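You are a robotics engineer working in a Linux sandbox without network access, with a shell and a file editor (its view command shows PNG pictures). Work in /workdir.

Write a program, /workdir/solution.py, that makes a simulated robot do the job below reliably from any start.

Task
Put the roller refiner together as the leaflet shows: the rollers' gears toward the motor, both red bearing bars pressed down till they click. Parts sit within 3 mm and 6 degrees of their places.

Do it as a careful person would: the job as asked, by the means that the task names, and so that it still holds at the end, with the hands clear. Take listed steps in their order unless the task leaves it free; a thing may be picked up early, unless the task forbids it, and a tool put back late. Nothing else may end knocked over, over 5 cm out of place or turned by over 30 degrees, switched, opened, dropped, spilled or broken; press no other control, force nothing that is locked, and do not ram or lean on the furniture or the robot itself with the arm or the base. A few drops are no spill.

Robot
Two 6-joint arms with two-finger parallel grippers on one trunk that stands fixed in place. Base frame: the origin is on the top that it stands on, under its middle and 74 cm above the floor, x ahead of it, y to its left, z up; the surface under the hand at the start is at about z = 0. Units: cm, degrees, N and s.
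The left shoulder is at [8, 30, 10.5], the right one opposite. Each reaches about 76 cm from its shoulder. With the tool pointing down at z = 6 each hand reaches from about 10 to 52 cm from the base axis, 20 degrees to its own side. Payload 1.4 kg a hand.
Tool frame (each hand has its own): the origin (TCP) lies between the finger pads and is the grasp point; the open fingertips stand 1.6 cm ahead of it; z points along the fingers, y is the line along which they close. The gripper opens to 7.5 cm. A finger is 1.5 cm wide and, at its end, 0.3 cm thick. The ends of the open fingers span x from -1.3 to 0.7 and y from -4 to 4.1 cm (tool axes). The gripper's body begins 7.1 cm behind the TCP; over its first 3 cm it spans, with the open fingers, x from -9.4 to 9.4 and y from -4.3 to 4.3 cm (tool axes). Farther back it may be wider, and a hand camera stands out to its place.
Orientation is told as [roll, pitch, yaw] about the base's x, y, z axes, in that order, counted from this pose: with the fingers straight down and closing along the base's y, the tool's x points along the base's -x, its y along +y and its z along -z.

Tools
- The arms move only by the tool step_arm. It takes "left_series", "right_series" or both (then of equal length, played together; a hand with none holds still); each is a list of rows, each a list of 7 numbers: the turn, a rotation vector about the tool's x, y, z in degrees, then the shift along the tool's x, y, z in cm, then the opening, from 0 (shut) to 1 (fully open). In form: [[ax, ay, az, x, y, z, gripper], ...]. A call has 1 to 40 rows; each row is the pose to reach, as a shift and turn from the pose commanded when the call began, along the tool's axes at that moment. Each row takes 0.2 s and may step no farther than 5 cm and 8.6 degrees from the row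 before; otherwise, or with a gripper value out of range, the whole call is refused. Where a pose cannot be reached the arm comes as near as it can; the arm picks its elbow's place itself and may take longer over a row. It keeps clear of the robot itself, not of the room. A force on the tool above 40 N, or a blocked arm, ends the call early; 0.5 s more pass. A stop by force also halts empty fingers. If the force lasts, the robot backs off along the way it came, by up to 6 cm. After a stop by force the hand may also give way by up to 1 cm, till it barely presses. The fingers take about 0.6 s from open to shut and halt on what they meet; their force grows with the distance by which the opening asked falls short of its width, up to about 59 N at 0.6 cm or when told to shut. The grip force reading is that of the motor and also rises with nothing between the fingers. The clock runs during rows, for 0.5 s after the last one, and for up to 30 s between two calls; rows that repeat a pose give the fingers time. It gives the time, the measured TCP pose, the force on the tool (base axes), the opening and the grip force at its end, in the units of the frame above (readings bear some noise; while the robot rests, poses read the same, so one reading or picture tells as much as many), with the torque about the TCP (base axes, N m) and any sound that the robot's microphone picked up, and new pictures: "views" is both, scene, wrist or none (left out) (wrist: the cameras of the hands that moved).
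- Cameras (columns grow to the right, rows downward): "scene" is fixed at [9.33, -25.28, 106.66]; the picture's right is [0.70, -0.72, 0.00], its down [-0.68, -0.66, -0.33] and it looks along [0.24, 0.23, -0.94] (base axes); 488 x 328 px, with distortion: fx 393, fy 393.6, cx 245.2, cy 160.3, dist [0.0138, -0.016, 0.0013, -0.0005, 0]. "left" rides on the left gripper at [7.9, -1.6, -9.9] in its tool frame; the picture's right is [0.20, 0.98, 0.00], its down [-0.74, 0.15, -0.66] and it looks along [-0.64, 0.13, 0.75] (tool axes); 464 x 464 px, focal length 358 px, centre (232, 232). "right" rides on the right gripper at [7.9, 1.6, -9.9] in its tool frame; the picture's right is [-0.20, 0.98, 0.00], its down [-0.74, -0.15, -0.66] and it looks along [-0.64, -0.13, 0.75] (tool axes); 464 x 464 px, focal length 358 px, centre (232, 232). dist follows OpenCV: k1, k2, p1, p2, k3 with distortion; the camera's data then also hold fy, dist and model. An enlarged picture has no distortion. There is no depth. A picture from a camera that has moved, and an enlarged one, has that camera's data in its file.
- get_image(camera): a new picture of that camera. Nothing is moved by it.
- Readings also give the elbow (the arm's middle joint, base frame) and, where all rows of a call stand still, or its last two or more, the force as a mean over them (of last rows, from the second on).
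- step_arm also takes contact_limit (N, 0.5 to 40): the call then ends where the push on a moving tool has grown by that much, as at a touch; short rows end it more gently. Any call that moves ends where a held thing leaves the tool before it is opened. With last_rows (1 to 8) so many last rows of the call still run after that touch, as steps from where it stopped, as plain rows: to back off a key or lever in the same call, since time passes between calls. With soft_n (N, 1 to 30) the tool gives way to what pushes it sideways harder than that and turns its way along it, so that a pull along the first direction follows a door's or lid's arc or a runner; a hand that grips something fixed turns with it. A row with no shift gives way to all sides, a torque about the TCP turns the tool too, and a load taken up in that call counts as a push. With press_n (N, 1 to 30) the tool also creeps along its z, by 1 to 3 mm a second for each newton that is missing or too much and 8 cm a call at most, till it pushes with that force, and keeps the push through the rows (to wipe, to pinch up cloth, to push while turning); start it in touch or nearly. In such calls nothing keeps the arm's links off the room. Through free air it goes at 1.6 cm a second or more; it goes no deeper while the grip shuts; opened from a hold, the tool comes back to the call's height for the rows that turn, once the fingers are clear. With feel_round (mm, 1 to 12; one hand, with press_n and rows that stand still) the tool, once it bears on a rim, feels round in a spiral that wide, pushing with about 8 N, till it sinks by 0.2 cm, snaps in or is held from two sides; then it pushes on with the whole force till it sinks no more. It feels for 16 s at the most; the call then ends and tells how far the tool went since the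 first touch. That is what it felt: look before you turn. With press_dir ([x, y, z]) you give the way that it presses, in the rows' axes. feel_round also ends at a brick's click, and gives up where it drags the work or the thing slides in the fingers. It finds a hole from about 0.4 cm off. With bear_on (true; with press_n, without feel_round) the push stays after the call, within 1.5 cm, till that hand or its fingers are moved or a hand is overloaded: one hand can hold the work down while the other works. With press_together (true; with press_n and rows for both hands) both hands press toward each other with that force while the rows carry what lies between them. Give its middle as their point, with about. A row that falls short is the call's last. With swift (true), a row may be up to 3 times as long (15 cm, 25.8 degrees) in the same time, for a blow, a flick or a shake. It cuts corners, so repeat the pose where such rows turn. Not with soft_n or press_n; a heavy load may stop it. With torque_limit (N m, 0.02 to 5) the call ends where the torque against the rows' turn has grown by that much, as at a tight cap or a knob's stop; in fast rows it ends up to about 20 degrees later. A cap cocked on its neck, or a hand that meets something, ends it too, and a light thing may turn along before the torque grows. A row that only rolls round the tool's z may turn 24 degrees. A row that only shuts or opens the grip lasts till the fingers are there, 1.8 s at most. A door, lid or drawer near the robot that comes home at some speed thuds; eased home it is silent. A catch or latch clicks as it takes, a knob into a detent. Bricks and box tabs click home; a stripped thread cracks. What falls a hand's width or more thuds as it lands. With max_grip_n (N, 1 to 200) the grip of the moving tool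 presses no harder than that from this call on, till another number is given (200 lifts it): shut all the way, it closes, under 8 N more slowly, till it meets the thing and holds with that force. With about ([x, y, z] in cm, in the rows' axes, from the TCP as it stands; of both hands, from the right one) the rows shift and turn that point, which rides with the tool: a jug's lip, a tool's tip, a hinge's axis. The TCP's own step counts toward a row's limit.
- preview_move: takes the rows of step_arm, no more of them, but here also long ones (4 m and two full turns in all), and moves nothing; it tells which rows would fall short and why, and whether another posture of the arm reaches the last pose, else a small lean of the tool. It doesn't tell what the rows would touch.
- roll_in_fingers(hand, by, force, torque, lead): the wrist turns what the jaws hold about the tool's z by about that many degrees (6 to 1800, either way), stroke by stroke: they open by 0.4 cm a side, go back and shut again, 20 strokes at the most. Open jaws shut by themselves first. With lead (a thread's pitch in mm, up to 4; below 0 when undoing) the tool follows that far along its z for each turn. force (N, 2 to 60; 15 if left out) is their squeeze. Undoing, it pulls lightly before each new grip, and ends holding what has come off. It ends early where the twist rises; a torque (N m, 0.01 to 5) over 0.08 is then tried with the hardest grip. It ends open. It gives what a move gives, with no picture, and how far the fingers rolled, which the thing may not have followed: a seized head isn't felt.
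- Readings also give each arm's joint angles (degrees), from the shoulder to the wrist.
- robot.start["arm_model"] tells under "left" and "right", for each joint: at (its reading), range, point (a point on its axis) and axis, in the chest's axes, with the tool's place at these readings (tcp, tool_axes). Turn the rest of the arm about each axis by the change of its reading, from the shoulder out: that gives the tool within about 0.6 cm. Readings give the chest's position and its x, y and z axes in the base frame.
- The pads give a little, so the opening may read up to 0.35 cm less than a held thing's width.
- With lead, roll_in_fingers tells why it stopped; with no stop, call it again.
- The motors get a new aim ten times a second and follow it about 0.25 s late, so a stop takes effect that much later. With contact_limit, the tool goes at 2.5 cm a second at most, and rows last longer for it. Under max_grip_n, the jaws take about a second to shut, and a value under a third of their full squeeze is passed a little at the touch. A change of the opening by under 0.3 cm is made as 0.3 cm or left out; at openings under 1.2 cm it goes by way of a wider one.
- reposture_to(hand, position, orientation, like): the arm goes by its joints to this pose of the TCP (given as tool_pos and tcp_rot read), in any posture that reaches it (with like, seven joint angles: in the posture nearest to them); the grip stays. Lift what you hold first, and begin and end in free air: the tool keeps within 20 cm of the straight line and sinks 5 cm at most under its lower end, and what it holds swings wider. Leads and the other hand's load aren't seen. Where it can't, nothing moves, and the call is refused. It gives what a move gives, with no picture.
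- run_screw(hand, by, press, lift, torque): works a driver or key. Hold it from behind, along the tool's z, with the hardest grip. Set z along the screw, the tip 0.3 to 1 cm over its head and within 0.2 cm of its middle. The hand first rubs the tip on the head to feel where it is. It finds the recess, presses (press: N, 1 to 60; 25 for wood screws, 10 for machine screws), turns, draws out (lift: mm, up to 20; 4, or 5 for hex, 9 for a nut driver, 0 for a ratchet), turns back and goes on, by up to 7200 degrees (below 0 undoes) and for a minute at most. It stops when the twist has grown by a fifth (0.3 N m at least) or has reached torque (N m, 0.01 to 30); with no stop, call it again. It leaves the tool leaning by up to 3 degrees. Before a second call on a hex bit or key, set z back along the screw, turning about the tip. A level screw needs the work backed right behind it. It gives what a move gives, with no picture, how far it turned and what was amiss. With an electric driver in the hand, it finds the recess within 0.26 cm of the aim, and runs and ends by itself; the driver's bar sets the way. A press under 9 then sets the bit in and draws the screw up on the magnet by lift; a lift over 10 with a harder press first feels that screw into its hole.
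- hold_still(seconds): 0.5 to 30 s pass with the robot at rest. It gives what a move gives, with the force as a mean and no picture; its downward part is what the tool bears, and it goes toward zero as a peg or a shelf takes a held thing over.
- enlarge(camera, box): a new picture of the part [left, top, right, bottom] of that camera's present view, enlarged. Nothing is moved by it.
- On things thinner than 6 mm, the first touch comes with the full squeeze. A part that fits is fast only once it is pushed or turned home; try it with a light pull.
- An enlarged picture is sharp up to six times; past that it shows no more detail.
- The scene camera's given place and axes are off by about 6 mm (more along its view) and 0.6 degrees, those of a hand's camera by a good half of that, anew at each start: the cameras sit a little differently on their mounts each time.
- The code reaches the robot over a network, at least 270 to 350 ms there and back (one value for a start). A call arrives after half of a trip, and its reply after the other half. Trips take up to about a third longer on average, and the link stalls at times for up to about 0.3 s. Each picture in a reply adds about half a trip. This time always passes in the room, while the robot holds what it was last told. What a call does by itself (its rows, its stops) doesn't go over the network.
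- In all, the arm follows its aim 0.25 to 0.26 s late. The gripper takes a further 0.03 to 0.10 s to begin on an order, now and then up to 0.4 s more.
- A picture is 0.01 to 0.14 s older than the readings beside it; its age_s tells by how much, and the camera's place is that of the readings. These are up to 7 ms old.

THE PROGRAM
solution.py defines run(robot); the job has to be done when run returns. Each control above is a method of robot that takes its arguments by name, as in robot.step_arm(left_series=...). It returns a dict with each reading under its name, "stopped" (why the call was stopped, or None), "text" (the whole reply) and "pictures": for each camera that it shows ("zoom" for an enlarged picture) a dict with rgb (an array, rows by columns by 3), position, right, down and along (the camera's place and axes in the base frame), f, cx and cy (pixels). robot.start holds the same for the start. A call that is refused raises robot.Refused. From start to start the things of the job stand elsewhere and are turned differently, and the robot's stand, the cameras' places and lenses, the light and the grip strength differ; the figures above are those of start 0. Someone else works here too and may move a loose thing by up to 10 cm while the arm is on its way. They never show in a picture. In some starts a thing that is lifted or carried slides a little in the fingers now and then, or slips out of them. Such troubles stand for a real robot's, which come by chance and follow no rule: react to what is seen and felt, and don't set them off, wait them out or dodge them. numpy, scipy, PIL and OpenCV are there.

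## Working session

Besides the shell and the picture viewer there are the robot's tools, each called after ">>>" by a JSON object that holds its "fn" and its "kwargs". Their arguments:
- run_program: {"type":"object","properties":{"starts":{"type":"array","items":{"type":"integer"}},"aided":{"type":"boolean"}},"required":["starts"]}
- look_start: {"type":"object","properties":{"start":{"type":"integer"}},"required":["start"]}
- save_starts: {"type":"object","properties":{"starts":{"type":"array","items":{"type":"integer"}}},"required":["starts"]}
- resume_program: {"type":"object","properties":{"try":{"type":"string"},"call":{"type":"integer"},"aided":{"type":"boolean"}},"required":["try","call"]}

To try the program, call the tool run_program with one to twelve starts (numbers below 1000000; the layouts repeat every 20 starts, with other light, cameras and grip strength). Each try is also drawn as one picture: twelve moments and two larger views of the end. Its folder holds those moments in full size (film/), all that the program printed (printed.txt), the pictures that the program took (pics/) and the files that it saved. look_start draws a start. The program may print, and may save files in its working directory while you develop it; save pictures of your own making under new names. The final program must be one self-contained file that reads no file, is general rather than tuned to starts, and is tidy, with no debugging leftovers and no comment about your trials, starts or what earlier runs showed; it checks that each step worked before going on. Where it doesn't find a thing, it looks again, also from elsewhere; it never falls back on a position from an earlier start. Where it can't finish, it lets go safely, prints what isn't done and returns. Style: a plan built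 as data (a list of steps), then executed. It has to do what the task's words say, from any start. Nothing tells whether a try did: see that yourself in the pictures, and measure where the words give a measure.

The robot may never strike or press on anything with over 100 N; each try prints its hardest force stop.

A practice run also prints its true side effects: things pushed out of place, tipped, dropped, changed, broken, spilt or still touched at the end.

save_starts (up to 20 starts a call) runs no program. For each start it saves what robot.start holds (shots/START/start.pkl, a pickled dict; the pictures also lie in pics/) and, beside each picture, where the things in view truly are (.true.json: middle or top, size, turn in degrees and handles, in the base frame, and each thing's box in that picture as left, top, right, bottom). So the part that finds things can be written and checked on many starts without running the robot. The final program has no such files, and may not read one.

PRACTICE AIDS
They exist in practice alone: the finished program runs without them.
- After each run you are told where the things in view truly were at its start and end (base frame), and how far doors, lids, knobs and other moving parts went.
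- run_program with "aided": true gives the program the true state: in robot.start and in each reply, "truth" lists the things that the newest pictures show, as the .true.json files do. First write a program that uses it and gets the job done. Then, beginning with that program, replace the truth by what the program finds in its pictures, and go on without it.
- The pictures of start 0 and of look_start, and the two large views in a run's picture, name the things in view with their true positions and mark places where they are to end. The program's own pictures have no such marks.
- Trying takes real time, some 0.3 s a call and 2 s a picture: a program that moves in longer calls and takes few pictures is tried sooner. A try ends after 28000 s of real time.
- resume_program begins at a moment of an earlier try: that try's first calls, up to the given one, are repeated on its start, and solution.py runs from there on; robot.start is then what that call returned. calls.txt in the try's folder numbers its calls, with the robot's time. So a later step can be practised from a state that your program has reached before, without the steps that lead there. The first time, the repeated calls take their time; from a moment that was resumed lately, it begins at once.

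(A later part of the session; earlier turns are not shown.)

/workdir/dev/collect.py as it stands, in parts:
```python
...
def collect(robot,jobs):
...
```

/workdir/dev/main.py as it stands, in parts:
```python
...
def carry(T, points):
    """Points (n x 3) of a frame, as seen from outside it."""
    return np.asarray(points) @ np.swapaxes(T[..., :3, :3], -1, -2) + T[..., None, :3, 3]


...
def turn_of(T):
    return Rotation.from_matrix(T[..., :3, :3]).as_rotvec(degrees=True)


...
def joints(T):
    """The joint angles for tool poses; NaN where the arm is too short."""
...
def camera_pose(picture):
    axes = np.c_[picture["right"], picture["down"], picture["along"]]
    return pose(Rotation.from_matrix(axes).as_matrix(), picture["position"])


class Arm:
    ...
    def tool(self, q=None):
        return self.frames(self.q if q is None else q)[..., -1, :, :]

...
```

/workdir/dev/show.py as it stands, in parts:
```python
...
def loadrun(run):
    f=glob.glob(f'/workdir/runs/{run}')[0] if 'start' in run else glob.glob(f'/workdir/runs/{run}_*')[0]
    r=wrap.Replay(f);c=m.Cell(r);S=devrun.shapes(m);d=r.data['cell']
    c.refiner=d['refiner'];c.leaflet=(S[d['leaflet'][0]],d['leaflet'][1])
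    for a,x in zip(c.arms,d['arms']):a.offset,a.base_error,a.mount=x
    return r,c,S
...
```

View /workdir/tmp/m0.png

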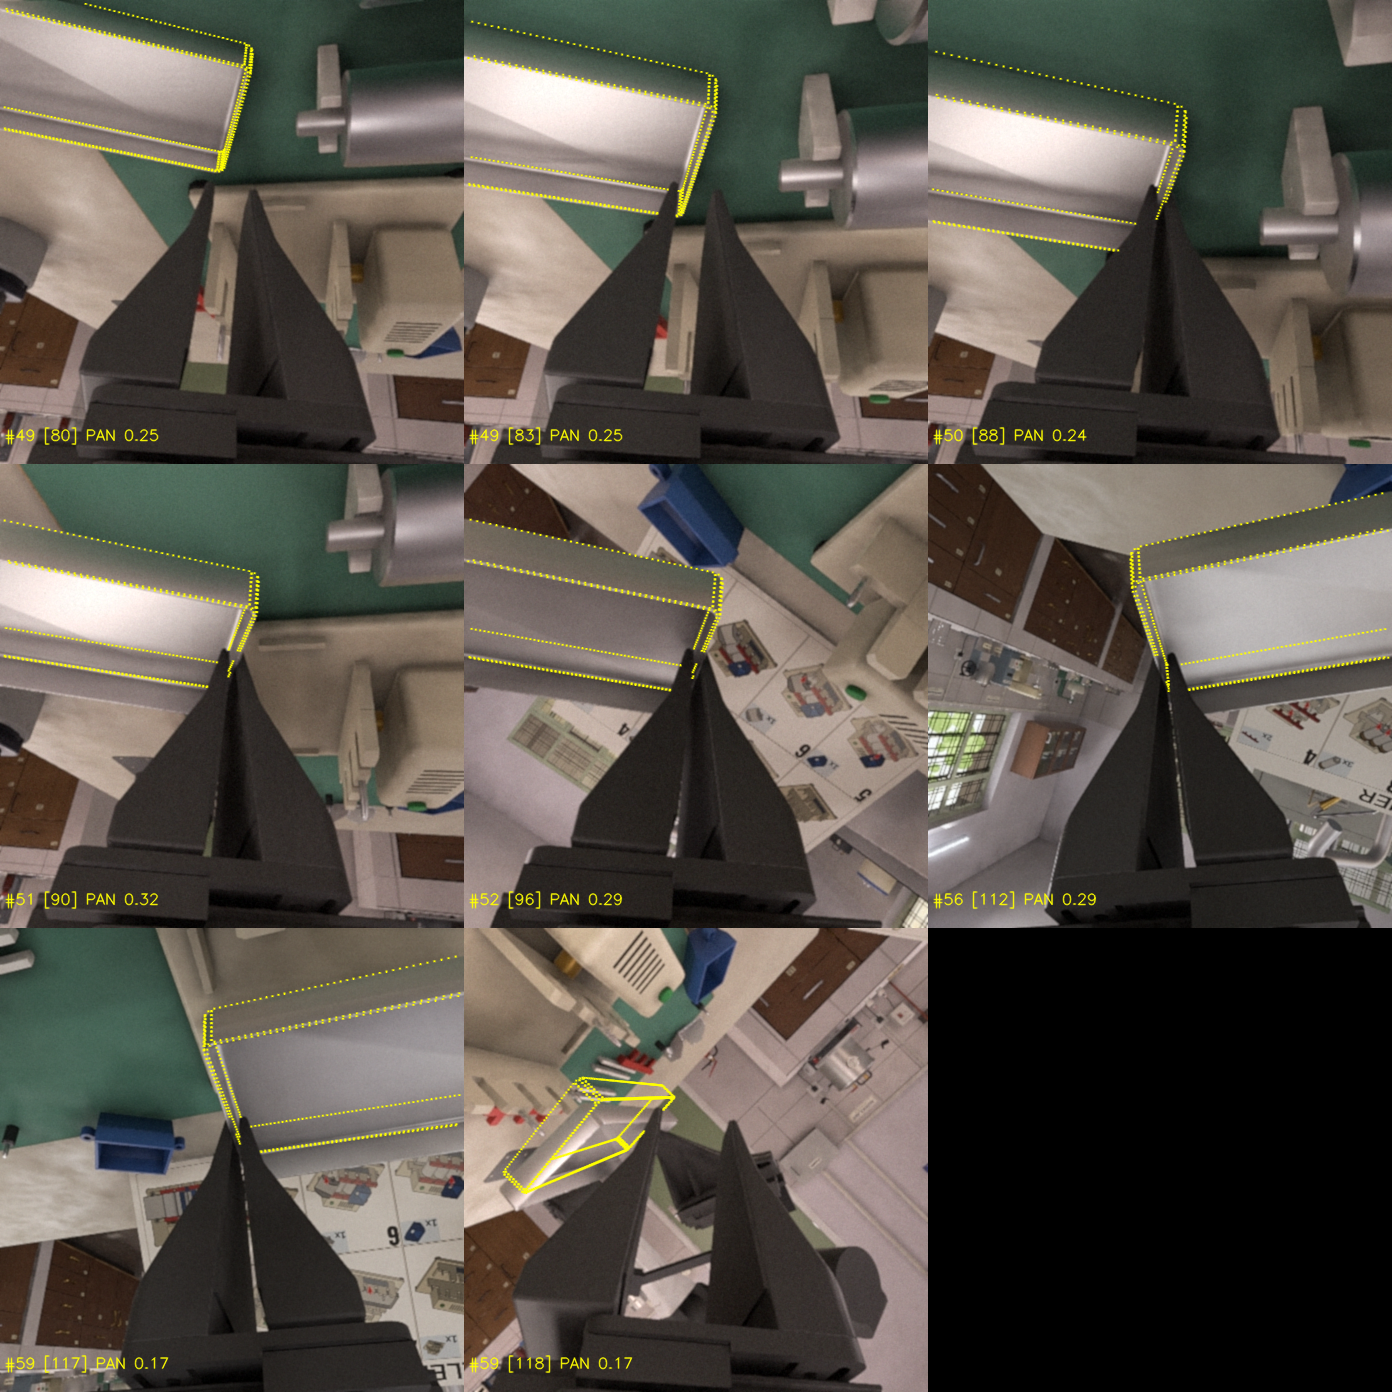

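```bash
cd /workdir && ./tr 025_start155 "Step: set the pan" 150 | grep -v "refiner REFINER" | awk '/Step: lay/{exit} {print}' | head -150
```

```text
[77] ## Step: set the pan between the walls
[77] plan_pick 7.8 right g25 open 2.5 part [20.52 23.43 0.85] 1.0s
[78] travel right to [17.62 15.1 9.37] qerr [-0.12 -0.6 -0.12 0.19 -0.56 -0.32] 0.1s
[79] fit#48 part PAN s 0.29/0.15 w 8.5 moved [0.16 -0.35 0.5] [0.3 -3.5 -1.1]
[81] r settle2 4.86 to [19.96 14.69 5.62] err [-0.05 -0.08 -0.19] 0.43deg F [-2. -3. -1.] sag [-0.02 -0.1 -0.2 0.08 0.06 0.2]
[82] fit#49 part PAN s 0.29/0.18 w 12.1 moved [0.03 0.05 0.12] [1.4 0.7 2.1]
[86] r settle4 0.45 to [20.34 14.64 5.54] err [-0.06 0.05 -0.12] 0.26deg F [1. 1. -1.] sag [0.04 -0.38 0.2 -0.06 0.08 -0.]
[87] r approach1 2.54 to [21.81 14.69 3.4] err [0.07 0.09 0.37] 0.48deg F [0. -0. 2.]
[88] set_jaws right 0.00 -> 0.20 0.0s
[89] fit#50 refit PAN s 0.41/0.38 w 13.9 moved [0.4 -0.2 -0.2] [-0.1 -1.1 1.2]
[89] at [-4.19 24.39 1.09] yaw -88.1 up [-0.9 0.4] true [-4.8 24.5 0.8] yaw 1 tilt 0 inhand [1.51 8.24 1.16]
[90] r approach1 6.99 to [21.85 14.79 10.68] err [0.19 -0.08 0.6] 0.78deg F [-0. -3. -4.]
[91] fit#51 refit PAN s 0.43/0.42 w 14.7 moved [-0. -0.01 -0.02] [-0. 0.2 0.]
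[91] at [-4.1 24.34 8.78] yaw -88.0 up [-1.6 0.5] true [-4.8 24.6 8.4] yaw 1 tilt 1 inhand [1.53 8.23 1.18]
[92] travel right to [25.89 -9.56 15.11] qerr [0.51 -0.04 0.17 -0.06 0.68 0.4] 0.1s
[94] r settle2 0.06 to [25.89 -9.56 15.11] err [-0.12 -0.09 0.02] 0.22deg F [-1. -0. -2.] sag [-0.17 0. -0.09 -0.08 -0.12 -0.14]
[95] travel left to [26.62 11.92 18.3] qerr [0.24 0.09 -0.2 0.05 -0.49 -0.28] 0.0s
[95] watch 1 camera [5.41 24.65 20.81] own [-11.78 -6.54 17.8] 1.0s
[97] fit#54 gauge PAN s 0.19/0.05 w 5.7 moved [-0.35 0.13 0.17] [-0.8 0.6 -1.]
[97] at [-0.47 0.05 12.59] yaw -91.0 up [0.8 -0.4] true [-0.6 0.3 12.6] yaw -1 tilt 0
[97] fit#55 gauge PAN s 0.20/0.09 w 6.0 moved [-0.03 0.5 0.17] [0.2 2. -0.2]
[97] at [-0.5 0.54 12.76] yaw -91.1 up [0.6 -2.4] true [-0.6 0.3 12.6] yaw -1 tilt 0
[97] ## setback: the pan has slid in the fingers
[102] travel left to [25.81 43.02 25.99] qerr [-0.05 0.05 0.25 -0.19 0.39 0.35] 0.0s
[103] travel right to [26.91 -9.78 14.84] qerr [0.33 -0.31 -0.08 0.15 0.46 0.51] 0.0s
[105] r settle2 0.21 to [26.91 -9.78 14.84] err [0.02 0.02 -0.03] 0.14deg F [-0. -2. -2.] sag [-0.02 0.07 -0.16 0.22 -0.05 0.05]
[106] travel left to [38.8 11.54 17.14] qerr [0.39 -0.45 0.21 0.25 -0.61 0.59] 0.0s
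[106] watch 1 camera [16.06 18.66 27.] own [-10.64 -6.82 17.51] 0.9s
[108] fit#58 gauge PAN s 0.20/0.12 w 5.6 moved [0.56 0.39 -0.01] [-0.8 -1.1 -1.4]
[108] at [0.57 0.4 12.36] yaw -91.4 up [0.7 1.2] true [0.4 0.2 12.3] yaw 0 tilt 1
[108] fit#59 gauge PAN s 0.32/0.30 w 12.4 moved [0.11 0.02 0.06] [0.2 1.7 1.9]
[108] at [0.69 0.42 12.42] yaw -89.5 up [0.6 -0.5] true [0.4 0.2 12.3] yaw 0 tilt 1
[108] ## setback: the pan has slid in the fingers
[113] travel left to [25.81 43.02 25.99] qerr [-0.66 0.47 -0.25 0.09 -0.02 -0.5] 0.0s
[114] travel right to [25.79 -9.54 15.16] qerr [-0.18 -0.04 0.43 -0.11 -0.44 -0.21] 0.0s
[116] r settle2 0.27 to [25.79 -9.54 15.16] err [0.01 0.02 -0.06] 0.16deg F [-1. -3. -3.] sag [0.07 -0.11 0.01 0.02 0.12 -0.]
[117] travel left to [31.97 8.99 20.23] qerr [0.5 -0.29 0.46 -0.19 -0.27 0.05] 0.0s
[117] watch 1 camera [9.55 22.28 22.4] own [-11.7 -6.29 17.9] 0.9s
[119] fit#62 gauge PAN s 0.22/0.13 w 7.2 moved [-0.32 0.52 0.33] [-1. 3.5 -1.3]
[119] at [-0.31 0.54 12.67] yaw -91.3 up [1. -3.7] true [-0.5 0.4 12.5] yaw -1 tilt 1
[119] fit#63 gauge PAN s 0.23/0.10 w 8.0 moved [0.66 -0.18 -0.25] [0.5 -2.4 0.8]
[119] at [0.35 0.36 12.42] yaw -90.6 up [0.5 -1.3] true [-0.5 0.4 12.5] yaw -1 tilt 1
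[123] r settle4 0.49 to [25.49 -9.9 15.] err [0.03 0.02 -0.09] 0.08deg F [1. -1. -2.] sag [-0.07 -0.02 -0.25 0.15 0. -0.19]
[125] fit#66 gauge PAN s 0.20/0.11 w 6.4 moved [-0.01 0.11 -0.] [-0. 0.7 -0.3]
[125] at [0.01 0.12 12.3] yaw -90.2 up [0.1 -0.7] true [-0.9 0.1 12.3] yaw -1 tilt 1
[131] r settle6 0.15 to [25.52 -10. 15.] err [0. -0.05 -0.02] 0.15deg F [-0. -1. -4.] sag [0.08 0.03 -0.09 0.09 0.03 0.09]
[132] r approach1 0.98 to [25.52 -10. 14.] err [-0.01 0.01 0.16] 0.18deg F [0. 2. -0.]
[133] r approach1 1.16 to [25.52 -10. 13.] err [0.25 0.38 0.36] 1.56deg F [1. 2. 1.]
[134] r approach1 1.70 to [25.52 -10. 15.] err [0.07 -0.04 -0.14] 0.57deg F [-0. -4. -4.]
[136] fit#69 gauge PAN s 0.22/0.11 w 7.1 moved [0.08 -0.11 -0.04] [-0.2 0.1 -0.]
[136] at [0.21 -0.17 12.15] yaw -90.4 up [0.6 0.1] true [-0.7 -0.2 12.2] yaw -1 tilt 2
[139] r settle3 0.26 to [25.44 -9.9 15.02] err [0.01 -0.02 -0.02] 0.05deg F [-1. -0. -2.] sag [-0.18 -0.01 -0.28 -0. -0.16 -0.25]
[140] r approach1 0.98 to [25.44 -9.9 14.02] err [0.05 0.12 0.39] 0.46deg F [1. 2. 2.]
[141] r approach1 0.63 to [25.44 -9.9 15.02] err [0.05 0.01 -0.11] 0.25deg F [-1. -2. -4.]
[143] fit#72 gauge PAN s 0.20/0.04 w 5.4 moved [0.18 0.1 -0.12] [-0.7 -0.1 -1.]
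[143] at [0.22 0.11 12.15] yaw -90.9 up [0.9 -0.1] true [-0.9 0. 12.3] yaw 0 tilt 1
[143] fit#73 gauge PAN s 0.20/0.07 w 6.3 moved [0.04 -0.02 -0.04] [-0.4 -0.1 -0.4]
[143] at [0.26 0.09 12.11] yaw -91.3 up [1.3 -0.] true [-0.9 0. 12.3] yaw 0 tilt 1
[145] r settle2 0.22 to [25.64 -10.02 15.] err [0.05 -0.01 -0.08] 0.21deg F [-0. 2. -1.] sag [0.04 -0.08 -0.35 0.17 0.08 0.02]
[146] r approach1 0.92 to [25.64 -10.02 14.] err [0.01 0.09 0.4] 0.65deg F [0. 2. 0.]
[147] r approach1 0.64 to [25.44 -10.02 15.] err [-0.05 0.08 0.04] 0.37deg F [-0. -2. -2.]
[149] fit#76 gauge PAN s 0.26/0.12 w 9.7 moved [0.02 -0.33 0.07] [1.3 -1. 0.4]
[149] at [-0.03 -0.25 12.54] yaw -89.5 up [-1.5 1.3] true [-1.2 -0.1 12.7] yaw 1 tilt 2
[153] r settle4 0.37 to [25.18 -9.65 15.12] err [0.01 0. -0.05] 0.19deg F [0. 1. -2.] sag [-0.07 0.09 0.01 0.2 -0.05 -0.12]
[154] r approach1 0.95 to [25.18 -9.65 14.12] err [-0.04 -0.01 0.21] 0.21deg F [1. 2. -0.]
[155] r approach1 1.21 to [25.18 -9.65 13.12] err [0.15 0.26 0.53] 1.19deg F [1. 2. 2.]
[156] r approach1 1.49 to [25.38 -9.65 15.12] err [0.04 -0.05 -0.3] 0.70deg F [-1. -2. -3.]
[158] fit#79 gauge PAN s 0.21/0.08 w 7.1 moved [0.18 0.36 -0.02] [-0.6 1.5 -0.4]
[158] at [0.22 0.28 11.99] yaw -90.4 up [1.3 -1.8] true [-1.2 0.2 12.2] yaw 0 tilt 1
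[158] fit#80 gauge PAN s 0.21/0.07 w 7.0 moved [0. 0.01 -0.02] [-0. 0. 0.3]
[158] at [0.22 0.29 11.97] yaw -90.1 up [1.3 -1.8] true [-1.2 0.2 12.2] yaw 0 tilt 1
[161] r settle3 0.37 to [25.16 -9.84 15.05] err [-0.05 0.03 0.07] 0.32deg F [0. 1. 0.] sag [-0.02 -0.19 0.18 -0.03 -0.03 0.03]
[162] r approach1 1.07 to [25.16 -9.84 14.05] err [-0.13 0.06 0.35] 0.84deg F [2. 3. 2.]
[163] r approach1 0.71 to [25.16 -10.04 15.05] err [-0.1 -0.05 -0.07] 0.26deg F [-0. 0. -3.]
[165] fit#83 gauge PAN s 0.23/0.13 w 8.0 moved [-0.28 -0.06 0.18] [0.6 0. 0.5]
[165] at [-0.41 -0.11 12.53] yaw -89.3 up [-0.7 -0.1] true [-1.6 -0.2 12.5] yaw 1 tilt 1
[168] r settle3 0.31 to [25.36 -10.16 14.96] err [-0.04 0.03 0.05] 0.29deg F [0. -0. -2.] sag [-0.25 -0.09 0.04 -0.04 -0.09 -0.12]
[170] fit#86 gauge PAN s 0.20/0.07 w 5.8 moved [0.25 -0.09 -0.27] [-1.1 -0.5 -0.7]
[170] at [0.17 -0.26 12.19] yaw -90.4 up [1.1 0.6] true [-1.1 -0.3 12.4] yaw 0 tilt 2
[170] fit#87 gauge PAN s 0.20/0.07 w 6.4 moved [0.01 -0. -0.01] [0. -0. 0.1]
[170] at [0.18 -0.26 12.18] yaw -90.4 up [1. 0.6] true [-1.1 -0.3 12.4] yaw 0 tilt 2
[172] r settle2 0.13 to [25.21 -10.11 15.07] err [-0.01 -0.01 0.] 0.22deg F [-0. 0. -2.] sag [-0.38 -0.09 0.02 -0.07 -0.29 -0.12]
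[173] r approach1 1.00 to [25.21 -10.11 14.07] err [0.12 0.04 0.25] 0.48deg F [-0. 3. 1.]
[174] r approach1 1.26 to [25.21 -10.11 13.07] err [0.19 0.22 0.5] 1.26deg F [0. 1. 1.]
[175] r approach1 1.51 to [25.21 -9.91 15.07] err [0.05 0.05 -0.16] 0.46deg F [-1. -4. -3.]
[175] ## setback: the pan doesn't go in
[179] r approach1 0.17 to [25.21 -9.91 15.07] err [0.04 -0. 0.08] 0.29deg F [1. -0. -1.]
[180] ## setback: there is no free spot for the pan
[185] travel left to [25.81 43.02 25.99] qerr [-0.36 0.26 -0.37 0.21 0.22 0.26] 0.0s
[186] travel right to [18.31 19.7 10.16] qerr [0.09 -0.9 0.39 -0.19 -0.63 0.15] 0.3s
[187] fit#88 refit PAN s 0.43/0.41 w 14.8 moved [0.12 -0.23 0.11] [-1.2 -0.2 1.2]
[187] at [-11.94 14.56 8.1] yaw 52.9 up [-0.2 0.] true [-12. 13.8 7.8] yaw 141 tilt 3 inhand [1.47 8.24 1.21]
[188] r approach1 7.44 to [18.33 19.79 3.36] err [-0.08 -0.07 0.66] 0.61deg F [1. 4. 1.]
[190] set_jaws right 2.50 -> 2.50 0.0s
[191] r approach1 7.52 to [21.48 16.95 10.2] err [-0.1 -0.04 -0.08] 0.48deg F [2. 4. 1.]
[191] set_down 1.9s
[191] ## setback: the pan needs a new grip
[195] plan_pick 14.8 left g7 open 2.5 part [13.49 13.12 0.9] 6.3s
[196] travel right to [25.6 -42.86 25.99] qerr [-0.16 0.1 -0.23 -0.17 -0.56 -0.66] 0.0s
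[197] travel left to [8.26 6.48 10.65] qerr [0.22 -0.15 -0.82 0.52 0.2 0.13] 0.1s
[198] fit#89 part PAN s 0.20/0.08 w 4.4 moved [-0.12 -0.97 -0.28] [-3.4 -6. -2.5]
[198] ## setback: the pan isn't where it was
[200] l approach1 0.12 to [8.32 6.34 11.06] err [0.04 0.1 -0.01] 0.23deg F [-1. 2. -0.]
[204] travel left to [7.5 13.76 24.14] qerr [-0.46 -0.29 0.51 -0.32 -0.67 -0.17] 0.0s
[206] travel left to [21.23 15.82 18.39] qerr [0. -0.18 -0.07 0.15 -0.35 0.46] 0.0s
[208] travel left to [19.03 9.36 20.93] qerr [0.52 -0.15 0.35 -0.1 0.35 0.09] 0.0s
[209] fit#90 recognise PAN s 0.27/0.17 w 11.1 moved [-0.19 -0.03 -0.55] [3.8 -0.7 -2.7]
[209] spot pan [13.31 12.48 0.4] 1.0s
[209] plan_pick 7.1 right g6 open 2.5 part [13.31 12.48 0.4] 1.2s
[210] travel left to [25.81 43.02 25.99] qerr [-0.06 0.09 -0.08 0.39 0.46 -0.05] 0.0s
[211] travel right to [20.83 16.7 9.93] qerr [-0.14 -0.59 0.14 0.05 0.36 0.38] 0.0s
[212] fit#91 part PAN s 0.28/0.16 w 7.7 moved [-0.3 0.9 0.28] [0.1 -1.9 0.7]
[214] r settle2 5.42 to [19.08 18.95 5.86] err [-0.01 0.01 0.12] 0.02deg F [-1. -6. -3.] sag [-0.02 -0.03 0.3 -0.25 -0. -0.01]
[215] fit#92 part PAN s 0.24/0.17 w 9.0 moved [0.16 -0.09 0.17] [-0.3 0.4 0.1]
[221] r settle6 0.20 to [19.26 18.89 5.95] err [0.06 -0.03 0.04] 0.12deg F [-0. -0. -0.] sag [0.01 0. -0.18 0.05 -0.08 -0.03]
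[222] r approach1 2.66 to [18.66 19.55 3.51] err [0.05 0.05 0.25] 0.20deg F [1. 0. 1.]
[223] set_jaws right 0.00 -> 0.23 0.0s
[224] fit#93 refit PAN s 0.27/0.17 w 7.1 moved [0.35 -0.07 0.29] [0.3 4.9 1.1]
[224] at [-12.03 14.68 0.99] yaw 51.5 up [0. 3.9] true [-11.8 13.9 0.8] yaw 141 tilt 0 inhand [0.41 8.27 1.29]
[225] r approach1 6.01 to [18.54 19.47 9.63] err [0.03 -0.09 0.15] 0.42deg F [-2. -7. -4.]
[226] fit#94 refit PAN s 0.31/0.29 w 8.8 moved [0.03 0.01 -0.32] [1.2 -0.7 0.7]
[226] at [-11.94 14.65 6.77] yaw 52.3 up [1.7 4.3] true [-11.9 14. 6.5] yaw 141 tilt 3 inhand [0.53 8.26 1.58]
[227] travel right to [25.31 -9.53 15.2] qerr [0.21 0.46 -0.64 0.33 -0.35 -0.3] 0.2s
[229] r settle2 0.24 to [25.31 -9.53 15.2] err [0.01 0.12 0.1] 0.32deg F [1. 1. -1.] sag [-0.06 -0.01 0.03 0.09 0.04 0.02]
[230] travel left to [35.59 3.75 18.21] qerr [0.17 -0.86 0.26 -0.43 -0.49 0.08] 0.0s
[230] watch 1 camera [10.38 8.72 29.47] own [-10.43 -6.09 21.63] 0.9s
[232] fit#97 gauge PAN s 0.25/0.11 w 8.1 moved [-0.23 0.11 0.47] [-1.7 -2.7 -1.5]
[232] at [-0.24 0.25 13.01] yaw -91.4 up [1.4 2.8] true [-0.3 0.4 12.7] yaw -1 tilt 3
[232] fit#98 gauge PAN s 0.25/0.09 w 7.9 moved [0.01 -0. -0.01] [-0.2 -0. -0.2]
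[232] at [-0.22 0.24 13.] yaw -91.6 up [1.6 2.8] true [-0.3 0.4 12.7] yaw -1 tilt 3
[234] r settle2 1.03 to [25.84 -9.68 14.44] err [-0.02 -0.05 -0.] 0.16deg F [1. 2. -0.] sag [-0.1 0.15 -0.12 0.16 -0.07 0.07]
[236] fit#101 gauge PAN s 0.26/0.21 w 8.6 moved [0.06 0.16 -0.21] [0.1 3. 0.3]
[236] at [0.03 0.11 12.18] yaw -89.6 up [-0. -2.9] true [-0.1 0.2 12.1] yaw 0 tilt 5
[238] r settle2 0.31 to [25.66 -9.83 14.68] err [-0.02 -0. -0.03] 0.21deg F [-0. 1. -0.] sag [-0.11 0.01 -0.04 0.01 -0.04 0.01]
[239] r approach1 0.97 to [25.66 -9.83 13.68] err [0.08 0.03 0.1] 0.21deg F [1. 2. 1.]
[240] r approach1 1.10 to [25.66 -9.83 12.68] err [0.07 0.04 0.03] 0.21deg F [2. 2. 0.]
[241] r approach1 1.03 to [25.66 -9.83 11.68] err [-0.01 0.08 0.] 0.16deg F [2. 3. 1.]
[243] fit#104 gauge PAN s 0.24/0.18 w 8.8 moved [-0.06 -0.05 -0.14] [-0.1 1.1 -0.3]
[243] at [-0.06 0.03 9.27] yaw -90.3 up [0.1 -1.] true [-0.1 0.1 9.3] yaw 0 tilt 2
[245] r settle2 0.14 to [25.73 -9.78 11.8] err [-0.03 -0. 0.] 0.06deg F [-0. -1. -1.] sag [-0.15 0.08 -0.09 0. -0.07 -0.08]
[246] r approach1 1.05 to [25.73 -9.78 10.75] err [0.05 -0.01 0.05] 0.17deg F [-2. -0. -1.]
[247] r approach1 1.10 to [25.73 -9.78 9.7] err [0.07 -0.01 0.04] 0.12deg F [0. 0. -1.]
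[248] r approach1 1.09 to [25.73 -9.78 8.65] err [0.07 0.07 -0.01] 0.12deg F [-1. 0. 0.]
[249] r approach1 1.04 to [25.73 -9.78 7.6] err [-0.01 -0. -0.04] 0.12deg F [-1. 1. 0.]
[250] r approach1 1.01 to [25.73 -9.78 6.55] err [0.04 0.03 -0.01] 0.12deg F [-2. -1. -0.]
[251] r approach1 1.04 to [25.73 -9.78 5.5] err [-0.01 0.02 -0.06] 0.12deg F [0. 0. -1.]
[253] fit#107 gauge PAN s 0.31/0.25 w 9.8 moved [-0.08 0.01 0.16] [-0.7 1.3 0.1]
[253] at [-0.1 0.03 3.19] yaw -89.9 up [0.8 -1.4] true [-0.1 0. 3.1] yaw 0 tilt 1
[259] r settle6 0.21 to [25.76 -9.81 5.24] err [-0.04 -0.01 -0.01] 0.17deg F [-1. -1. -2.] sag [0.13 -0.05 -0.17 0.1 0.07 0.11]
[260] r approach1 0.64 to [25.76 -9.81 4.59] err [-0.01 0.11 0.08] 0.08deg F [0. 0. 0.]
```

```bash
cd /workdir && ./py dev/show.py 025_start155 54,59,63,66 1.1 4
```

```text
(no output)
```

View /workdir/tmp/m0.png

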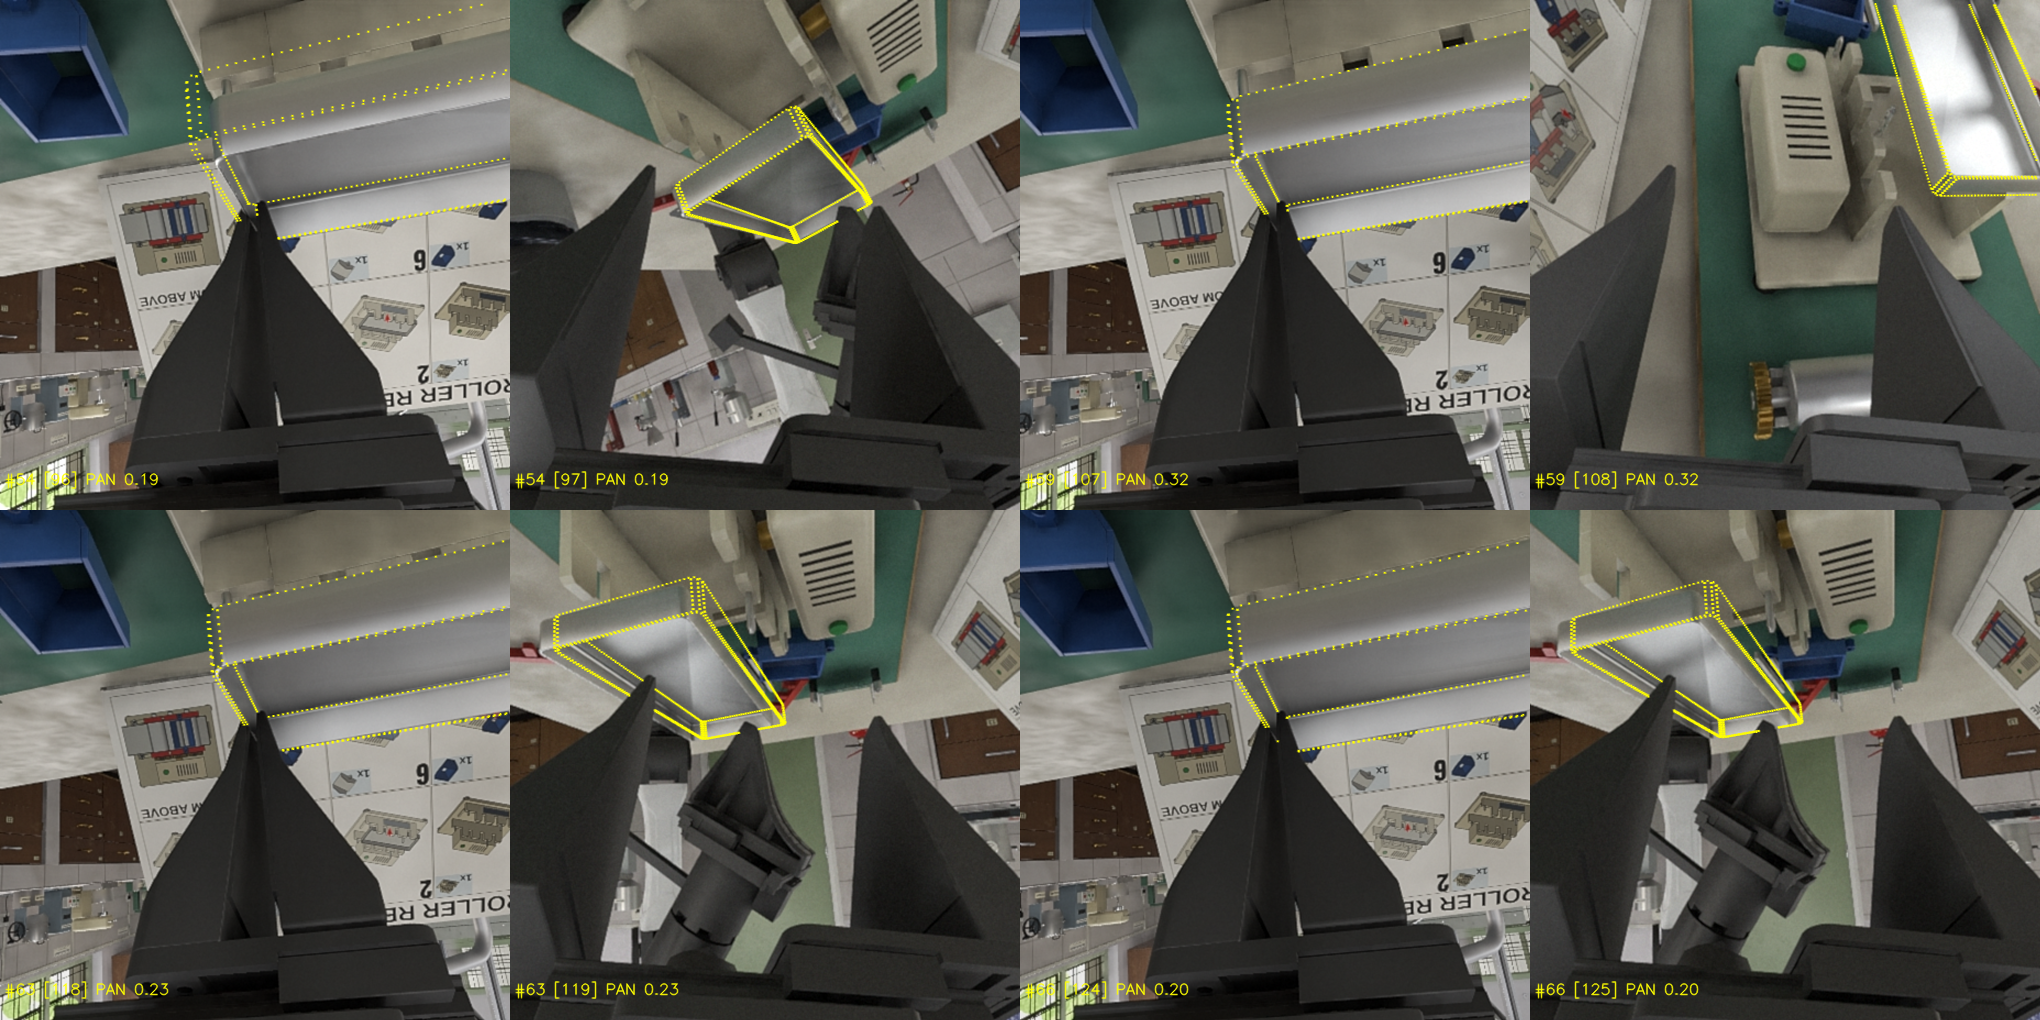

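```bash
cd /workdir && grep "sight_refiner" runs/025_start155/trace.txt | sed -n 21,46p | cut -c1-130; ./py dev/show.py 025_start155 52,53,60,61,64,65 1 6
```

```text
[72]    fit#20 sight_refiner REFINER score 0.34/0.23 worth 14.6 moved [-0.33  0.02 -0.09] [0.1 0.  0.2]
[72]    fit#21 sight_refiner REFINER score 0.32/0.21 worth 14.3 moved [0.07 0.1  0.09] [0.1 0.5 0.2]
[72]    fit#22 sight_refiner REFINER score 0.37/0.28 worth 18.0 moved [0.03 0.04 0.03] [-0.1  0.4 -0.3]
[72]    fit#23 sight_refiner REFINER score 0.39/0.28 worth 20.2 moved [ 0.02 -0.11 -0.03] [0.6 0.5 0. ]
[72]    fit#24 sight_refiner REFINER score 0.42/0.29 worth 19.8 moved [-0.16 -0.13  0.04] [0.6 0.7 0.4]
[72]    fit#25 sight_refiner REFINER score 0.32/0.19 worth 13.6 moved [-0.21 -0.06 -0.01] [-0.1  0.3 -0.1]
[72]    fit#26 sight_refiner REFINER score 0.39/0.29 worth 17.9 moved [ 0.16 -0.08  0.03] [-0.2 -0.2  0. ]
[72]    fit#27 sight_refiner REFINER score 0.37/0.33 worth 15.7 moved [ 0.32 -0.05  0.13] [-0.2 -0.4  0.3]
[72]    fit#28 sight_refiner REFINER score 0.42/0.40 worth 20.1 moved [-0.06  0.07 -0.03] [-0.2  0.3 -0. ]
[72]    fit#29 sight_refiner REFINER score 0.43/0.32 worth 21.2 moved [0.07 0.01 0.09] [ 0.1 -0.1 -0. ]
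[96]    fit#52 sight_refiner REFINER score 0.50/0.46 worth 9.6 moved [-0.1  -0.24  0.15] [ 0.8 -2.8  0.3]
[97]    fit#53 sight_refiner REFINER score 0.35/0.27 worth 13.4 moved [-0.31 -0.17 -0.14] [-0.2  0.3 -0.1]
[107]    fit#56 sight_refiner REFINER score 0.44/0.32 worth 6.4 moved [ 0.49 -0.5  -0.29] [ 0.9 -0.9  0.7]
[108]    fit#57 sight_refiner REFINER score 0.34/0.23 worth 14.6 moved [-0.33 -0.13  0.07] [-0.1  0.6 -0. ]
[118]    fit#60 sight_refiner REFINER score 0.41/0.36 worth 7.1 moved [ 0.05 -0.28  0.08] [ 0.5 -2.1  0.2]
[119]    fit#61 sight_refiner REFINER score 0.42/0.36 worth 16.0 moved [-0.33 -0.13 -0.1 ] [-0.3  0.3 -0.3]
[124]    fit#64 sight_refiner REFINER score 0.43/0.41 worth 8.2 moved [-0.03 -0.27  0.13] [ 0.8 -2.5  0.7]
[125]    fit#65 sight_refiner REFINER score 0.40/0.35 worth 15.4 moved [-0.33 -0.12 -0.1 ] [-0.3  0.3 -0.3]
[135]    fit#67 sight_refiner REFINER score 0.46/0.40 worth 8.9 moved [-0.19 -0.19  0.13] [ 0.9 -2.3  0.8]
[136]    fit#68 sight_refiner REFINER score 0.40/0.36 worth 15.2 moved [-0.33 -0.11 -0.09] [-0.3  0.3 -0.3]
[142]    fit#70 sight_refiner REFINER score 0.42/0.36 worth 7.6 moved [-0.13 -0.32  0.16] [ 1.  -2.6  1. ]
[143]    fit#71 sight_refiner REFINER score 0.40/0.35 worth 15.1 moved [-0.32 -0.1  -0.08] [-0.3  0.3 -0.3]
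[148]    fit#74 sight_refiner REFINER score 0.40/0.39 worth 7.7 moved [ 0.06 -0.19 -0.  ] [ 0.3 -1.9  0.3]
[149]    fit#75 sight_refiner REFINER score 0.39/0.35 worth 15.1 moved [-0.31 -0.09 -0.09] [-0.3  0.4 -0.3]
[157]    fit#77 sight_refiner REFINER score 0.39/0.29 worth 6.7 moved [-0.07 -0.36  0.15] [ 1.3 -3.1  1. ]
[158]    fit#78 sight_refiner REFINER score 0.40/0.35 worth 15.0 moved [-0.3  -0.09 -0.08] [-0.3  0.4 -0.2]
```

View /workdir/tmp/m0.png

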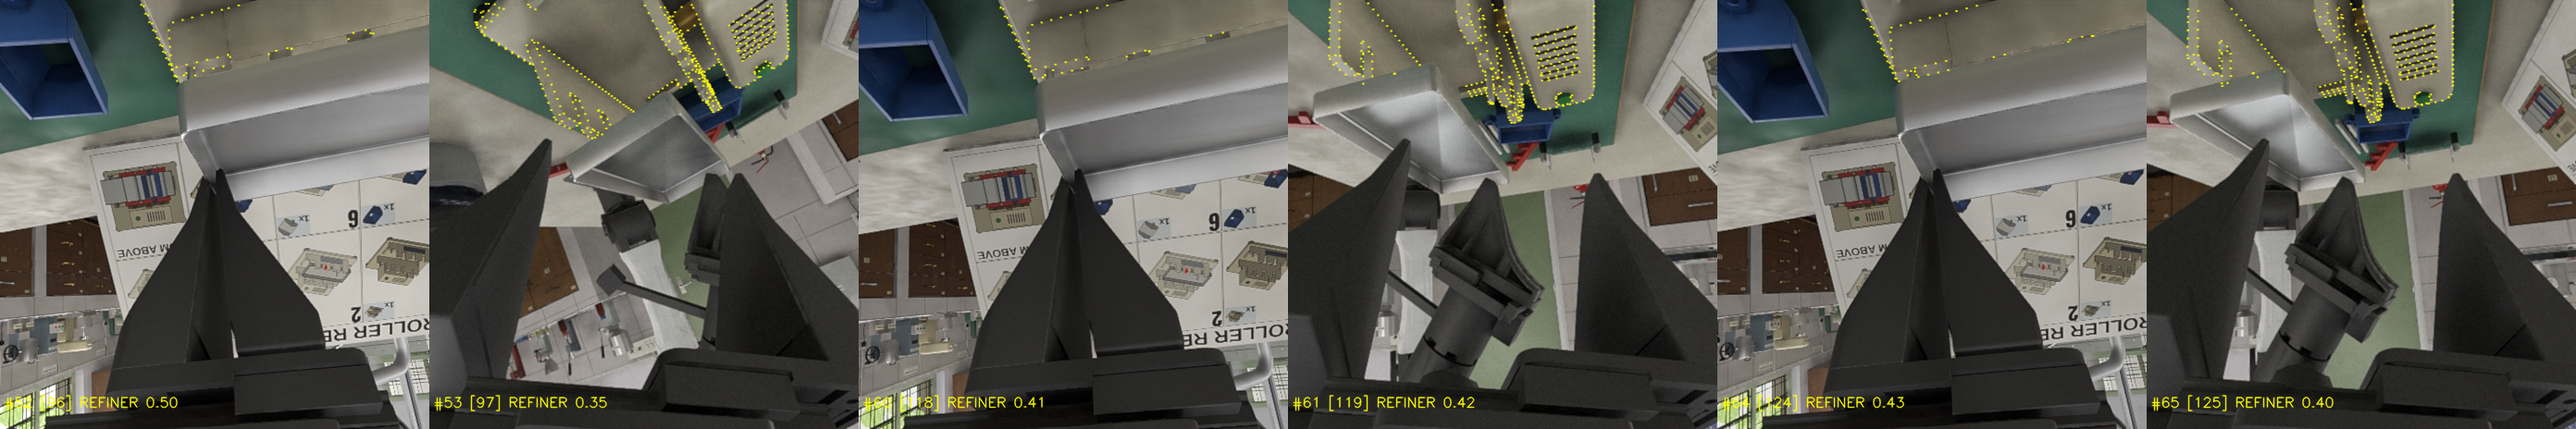

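```bash
cd /workdir && cp -r dev/src dev/src_ctx7a && cat > tmp/t44.py <<'EOF'
# kinematic error of the cameras, from well-anchored views
from show import *
import gc
E=[]
for f in sorted(glob.glob('runs/02[25]_start*')):
    try:r,c,S=loadrun(f.split('/')[1])
    except Exception as e:print(f,e);continue
    last=max(i for i,x in enumerate(r.data['recs']) if x['tag']=='recognise' and i<70)
    for x in r.data['recs'][last:]:
        if x['tag']=='sight_refiner' and x['worth']>13:
            v=x['views'][0];k=v[0];a=c.arms[v[1]=='right'];pic=r.log[k][2]['pictures'][v[1]]
            cam=a.tool(m.joints(m.inv(a.base)@m.camera_pose(pic)@m.inv(a.told_mount)))@a.mount
            D=x['pose']@m.inv(c.refiner)
            mid=m.carry(c.refiner,[m.REFINER.middle])
            E.append(np.r_[m.turn_of(D),(m.carry(D,mid)-mid)[0],m.carry(D,[cam[:3,3]])[0]-cam[:3,3]])
    del r;gc.collect()
E=np.array(E);print(len(E),'mean',E.mean(0),'\nsd',E.std(0),'\n95',np.percentile(abs(E),95,axis=0),'\n99',np.percentile(abs(E),99,axis=0))
EOF
./py tmp/t44.py; ls -la runs/025_start140/log.pkl; df -h /workdir | tail -1
```

```text
runs/022_start120 [Errno 2] No such file or directory: '/workdir/runs/022_start120/log.pkl'
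runs/022_start121 [Errno 2] No such file or directory: '/workdir/runs/022_start121/log.pkl'
runs/022_start125 [Errno 2] No such file or directory: '/workdir/runs/022_start125/log.pkl'
runs/022_start128 [Errno 2] No such file or directory: '/workdir/runs/022_start128/log.pkl'
runs/022_start132 [Errno 2] No such file or directory: '/workdir/runs/022_start132/log.pkl'
682 mean [-0.11  0.02 -0.   -0.04 -0.01  0.02 -0.01  0.   -0.03] 
sd [0.36 0.28 0.2  0.17 0.15 0.11 0.16 0.13 0.13] 
95 [0.7  0.54 0.41 0.33 0.28 0.21 0.31 0.26 0.25] 
99 [0.83 0.71 0.53 0.44 0.33 0.31 0.49 0.37 0.41]
-rw-r--r-- 1 agent agent 113146140 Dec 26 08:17 runs/025_start140/log.pkl
/dev/vda        252G  7.0G   75G   9% /
```

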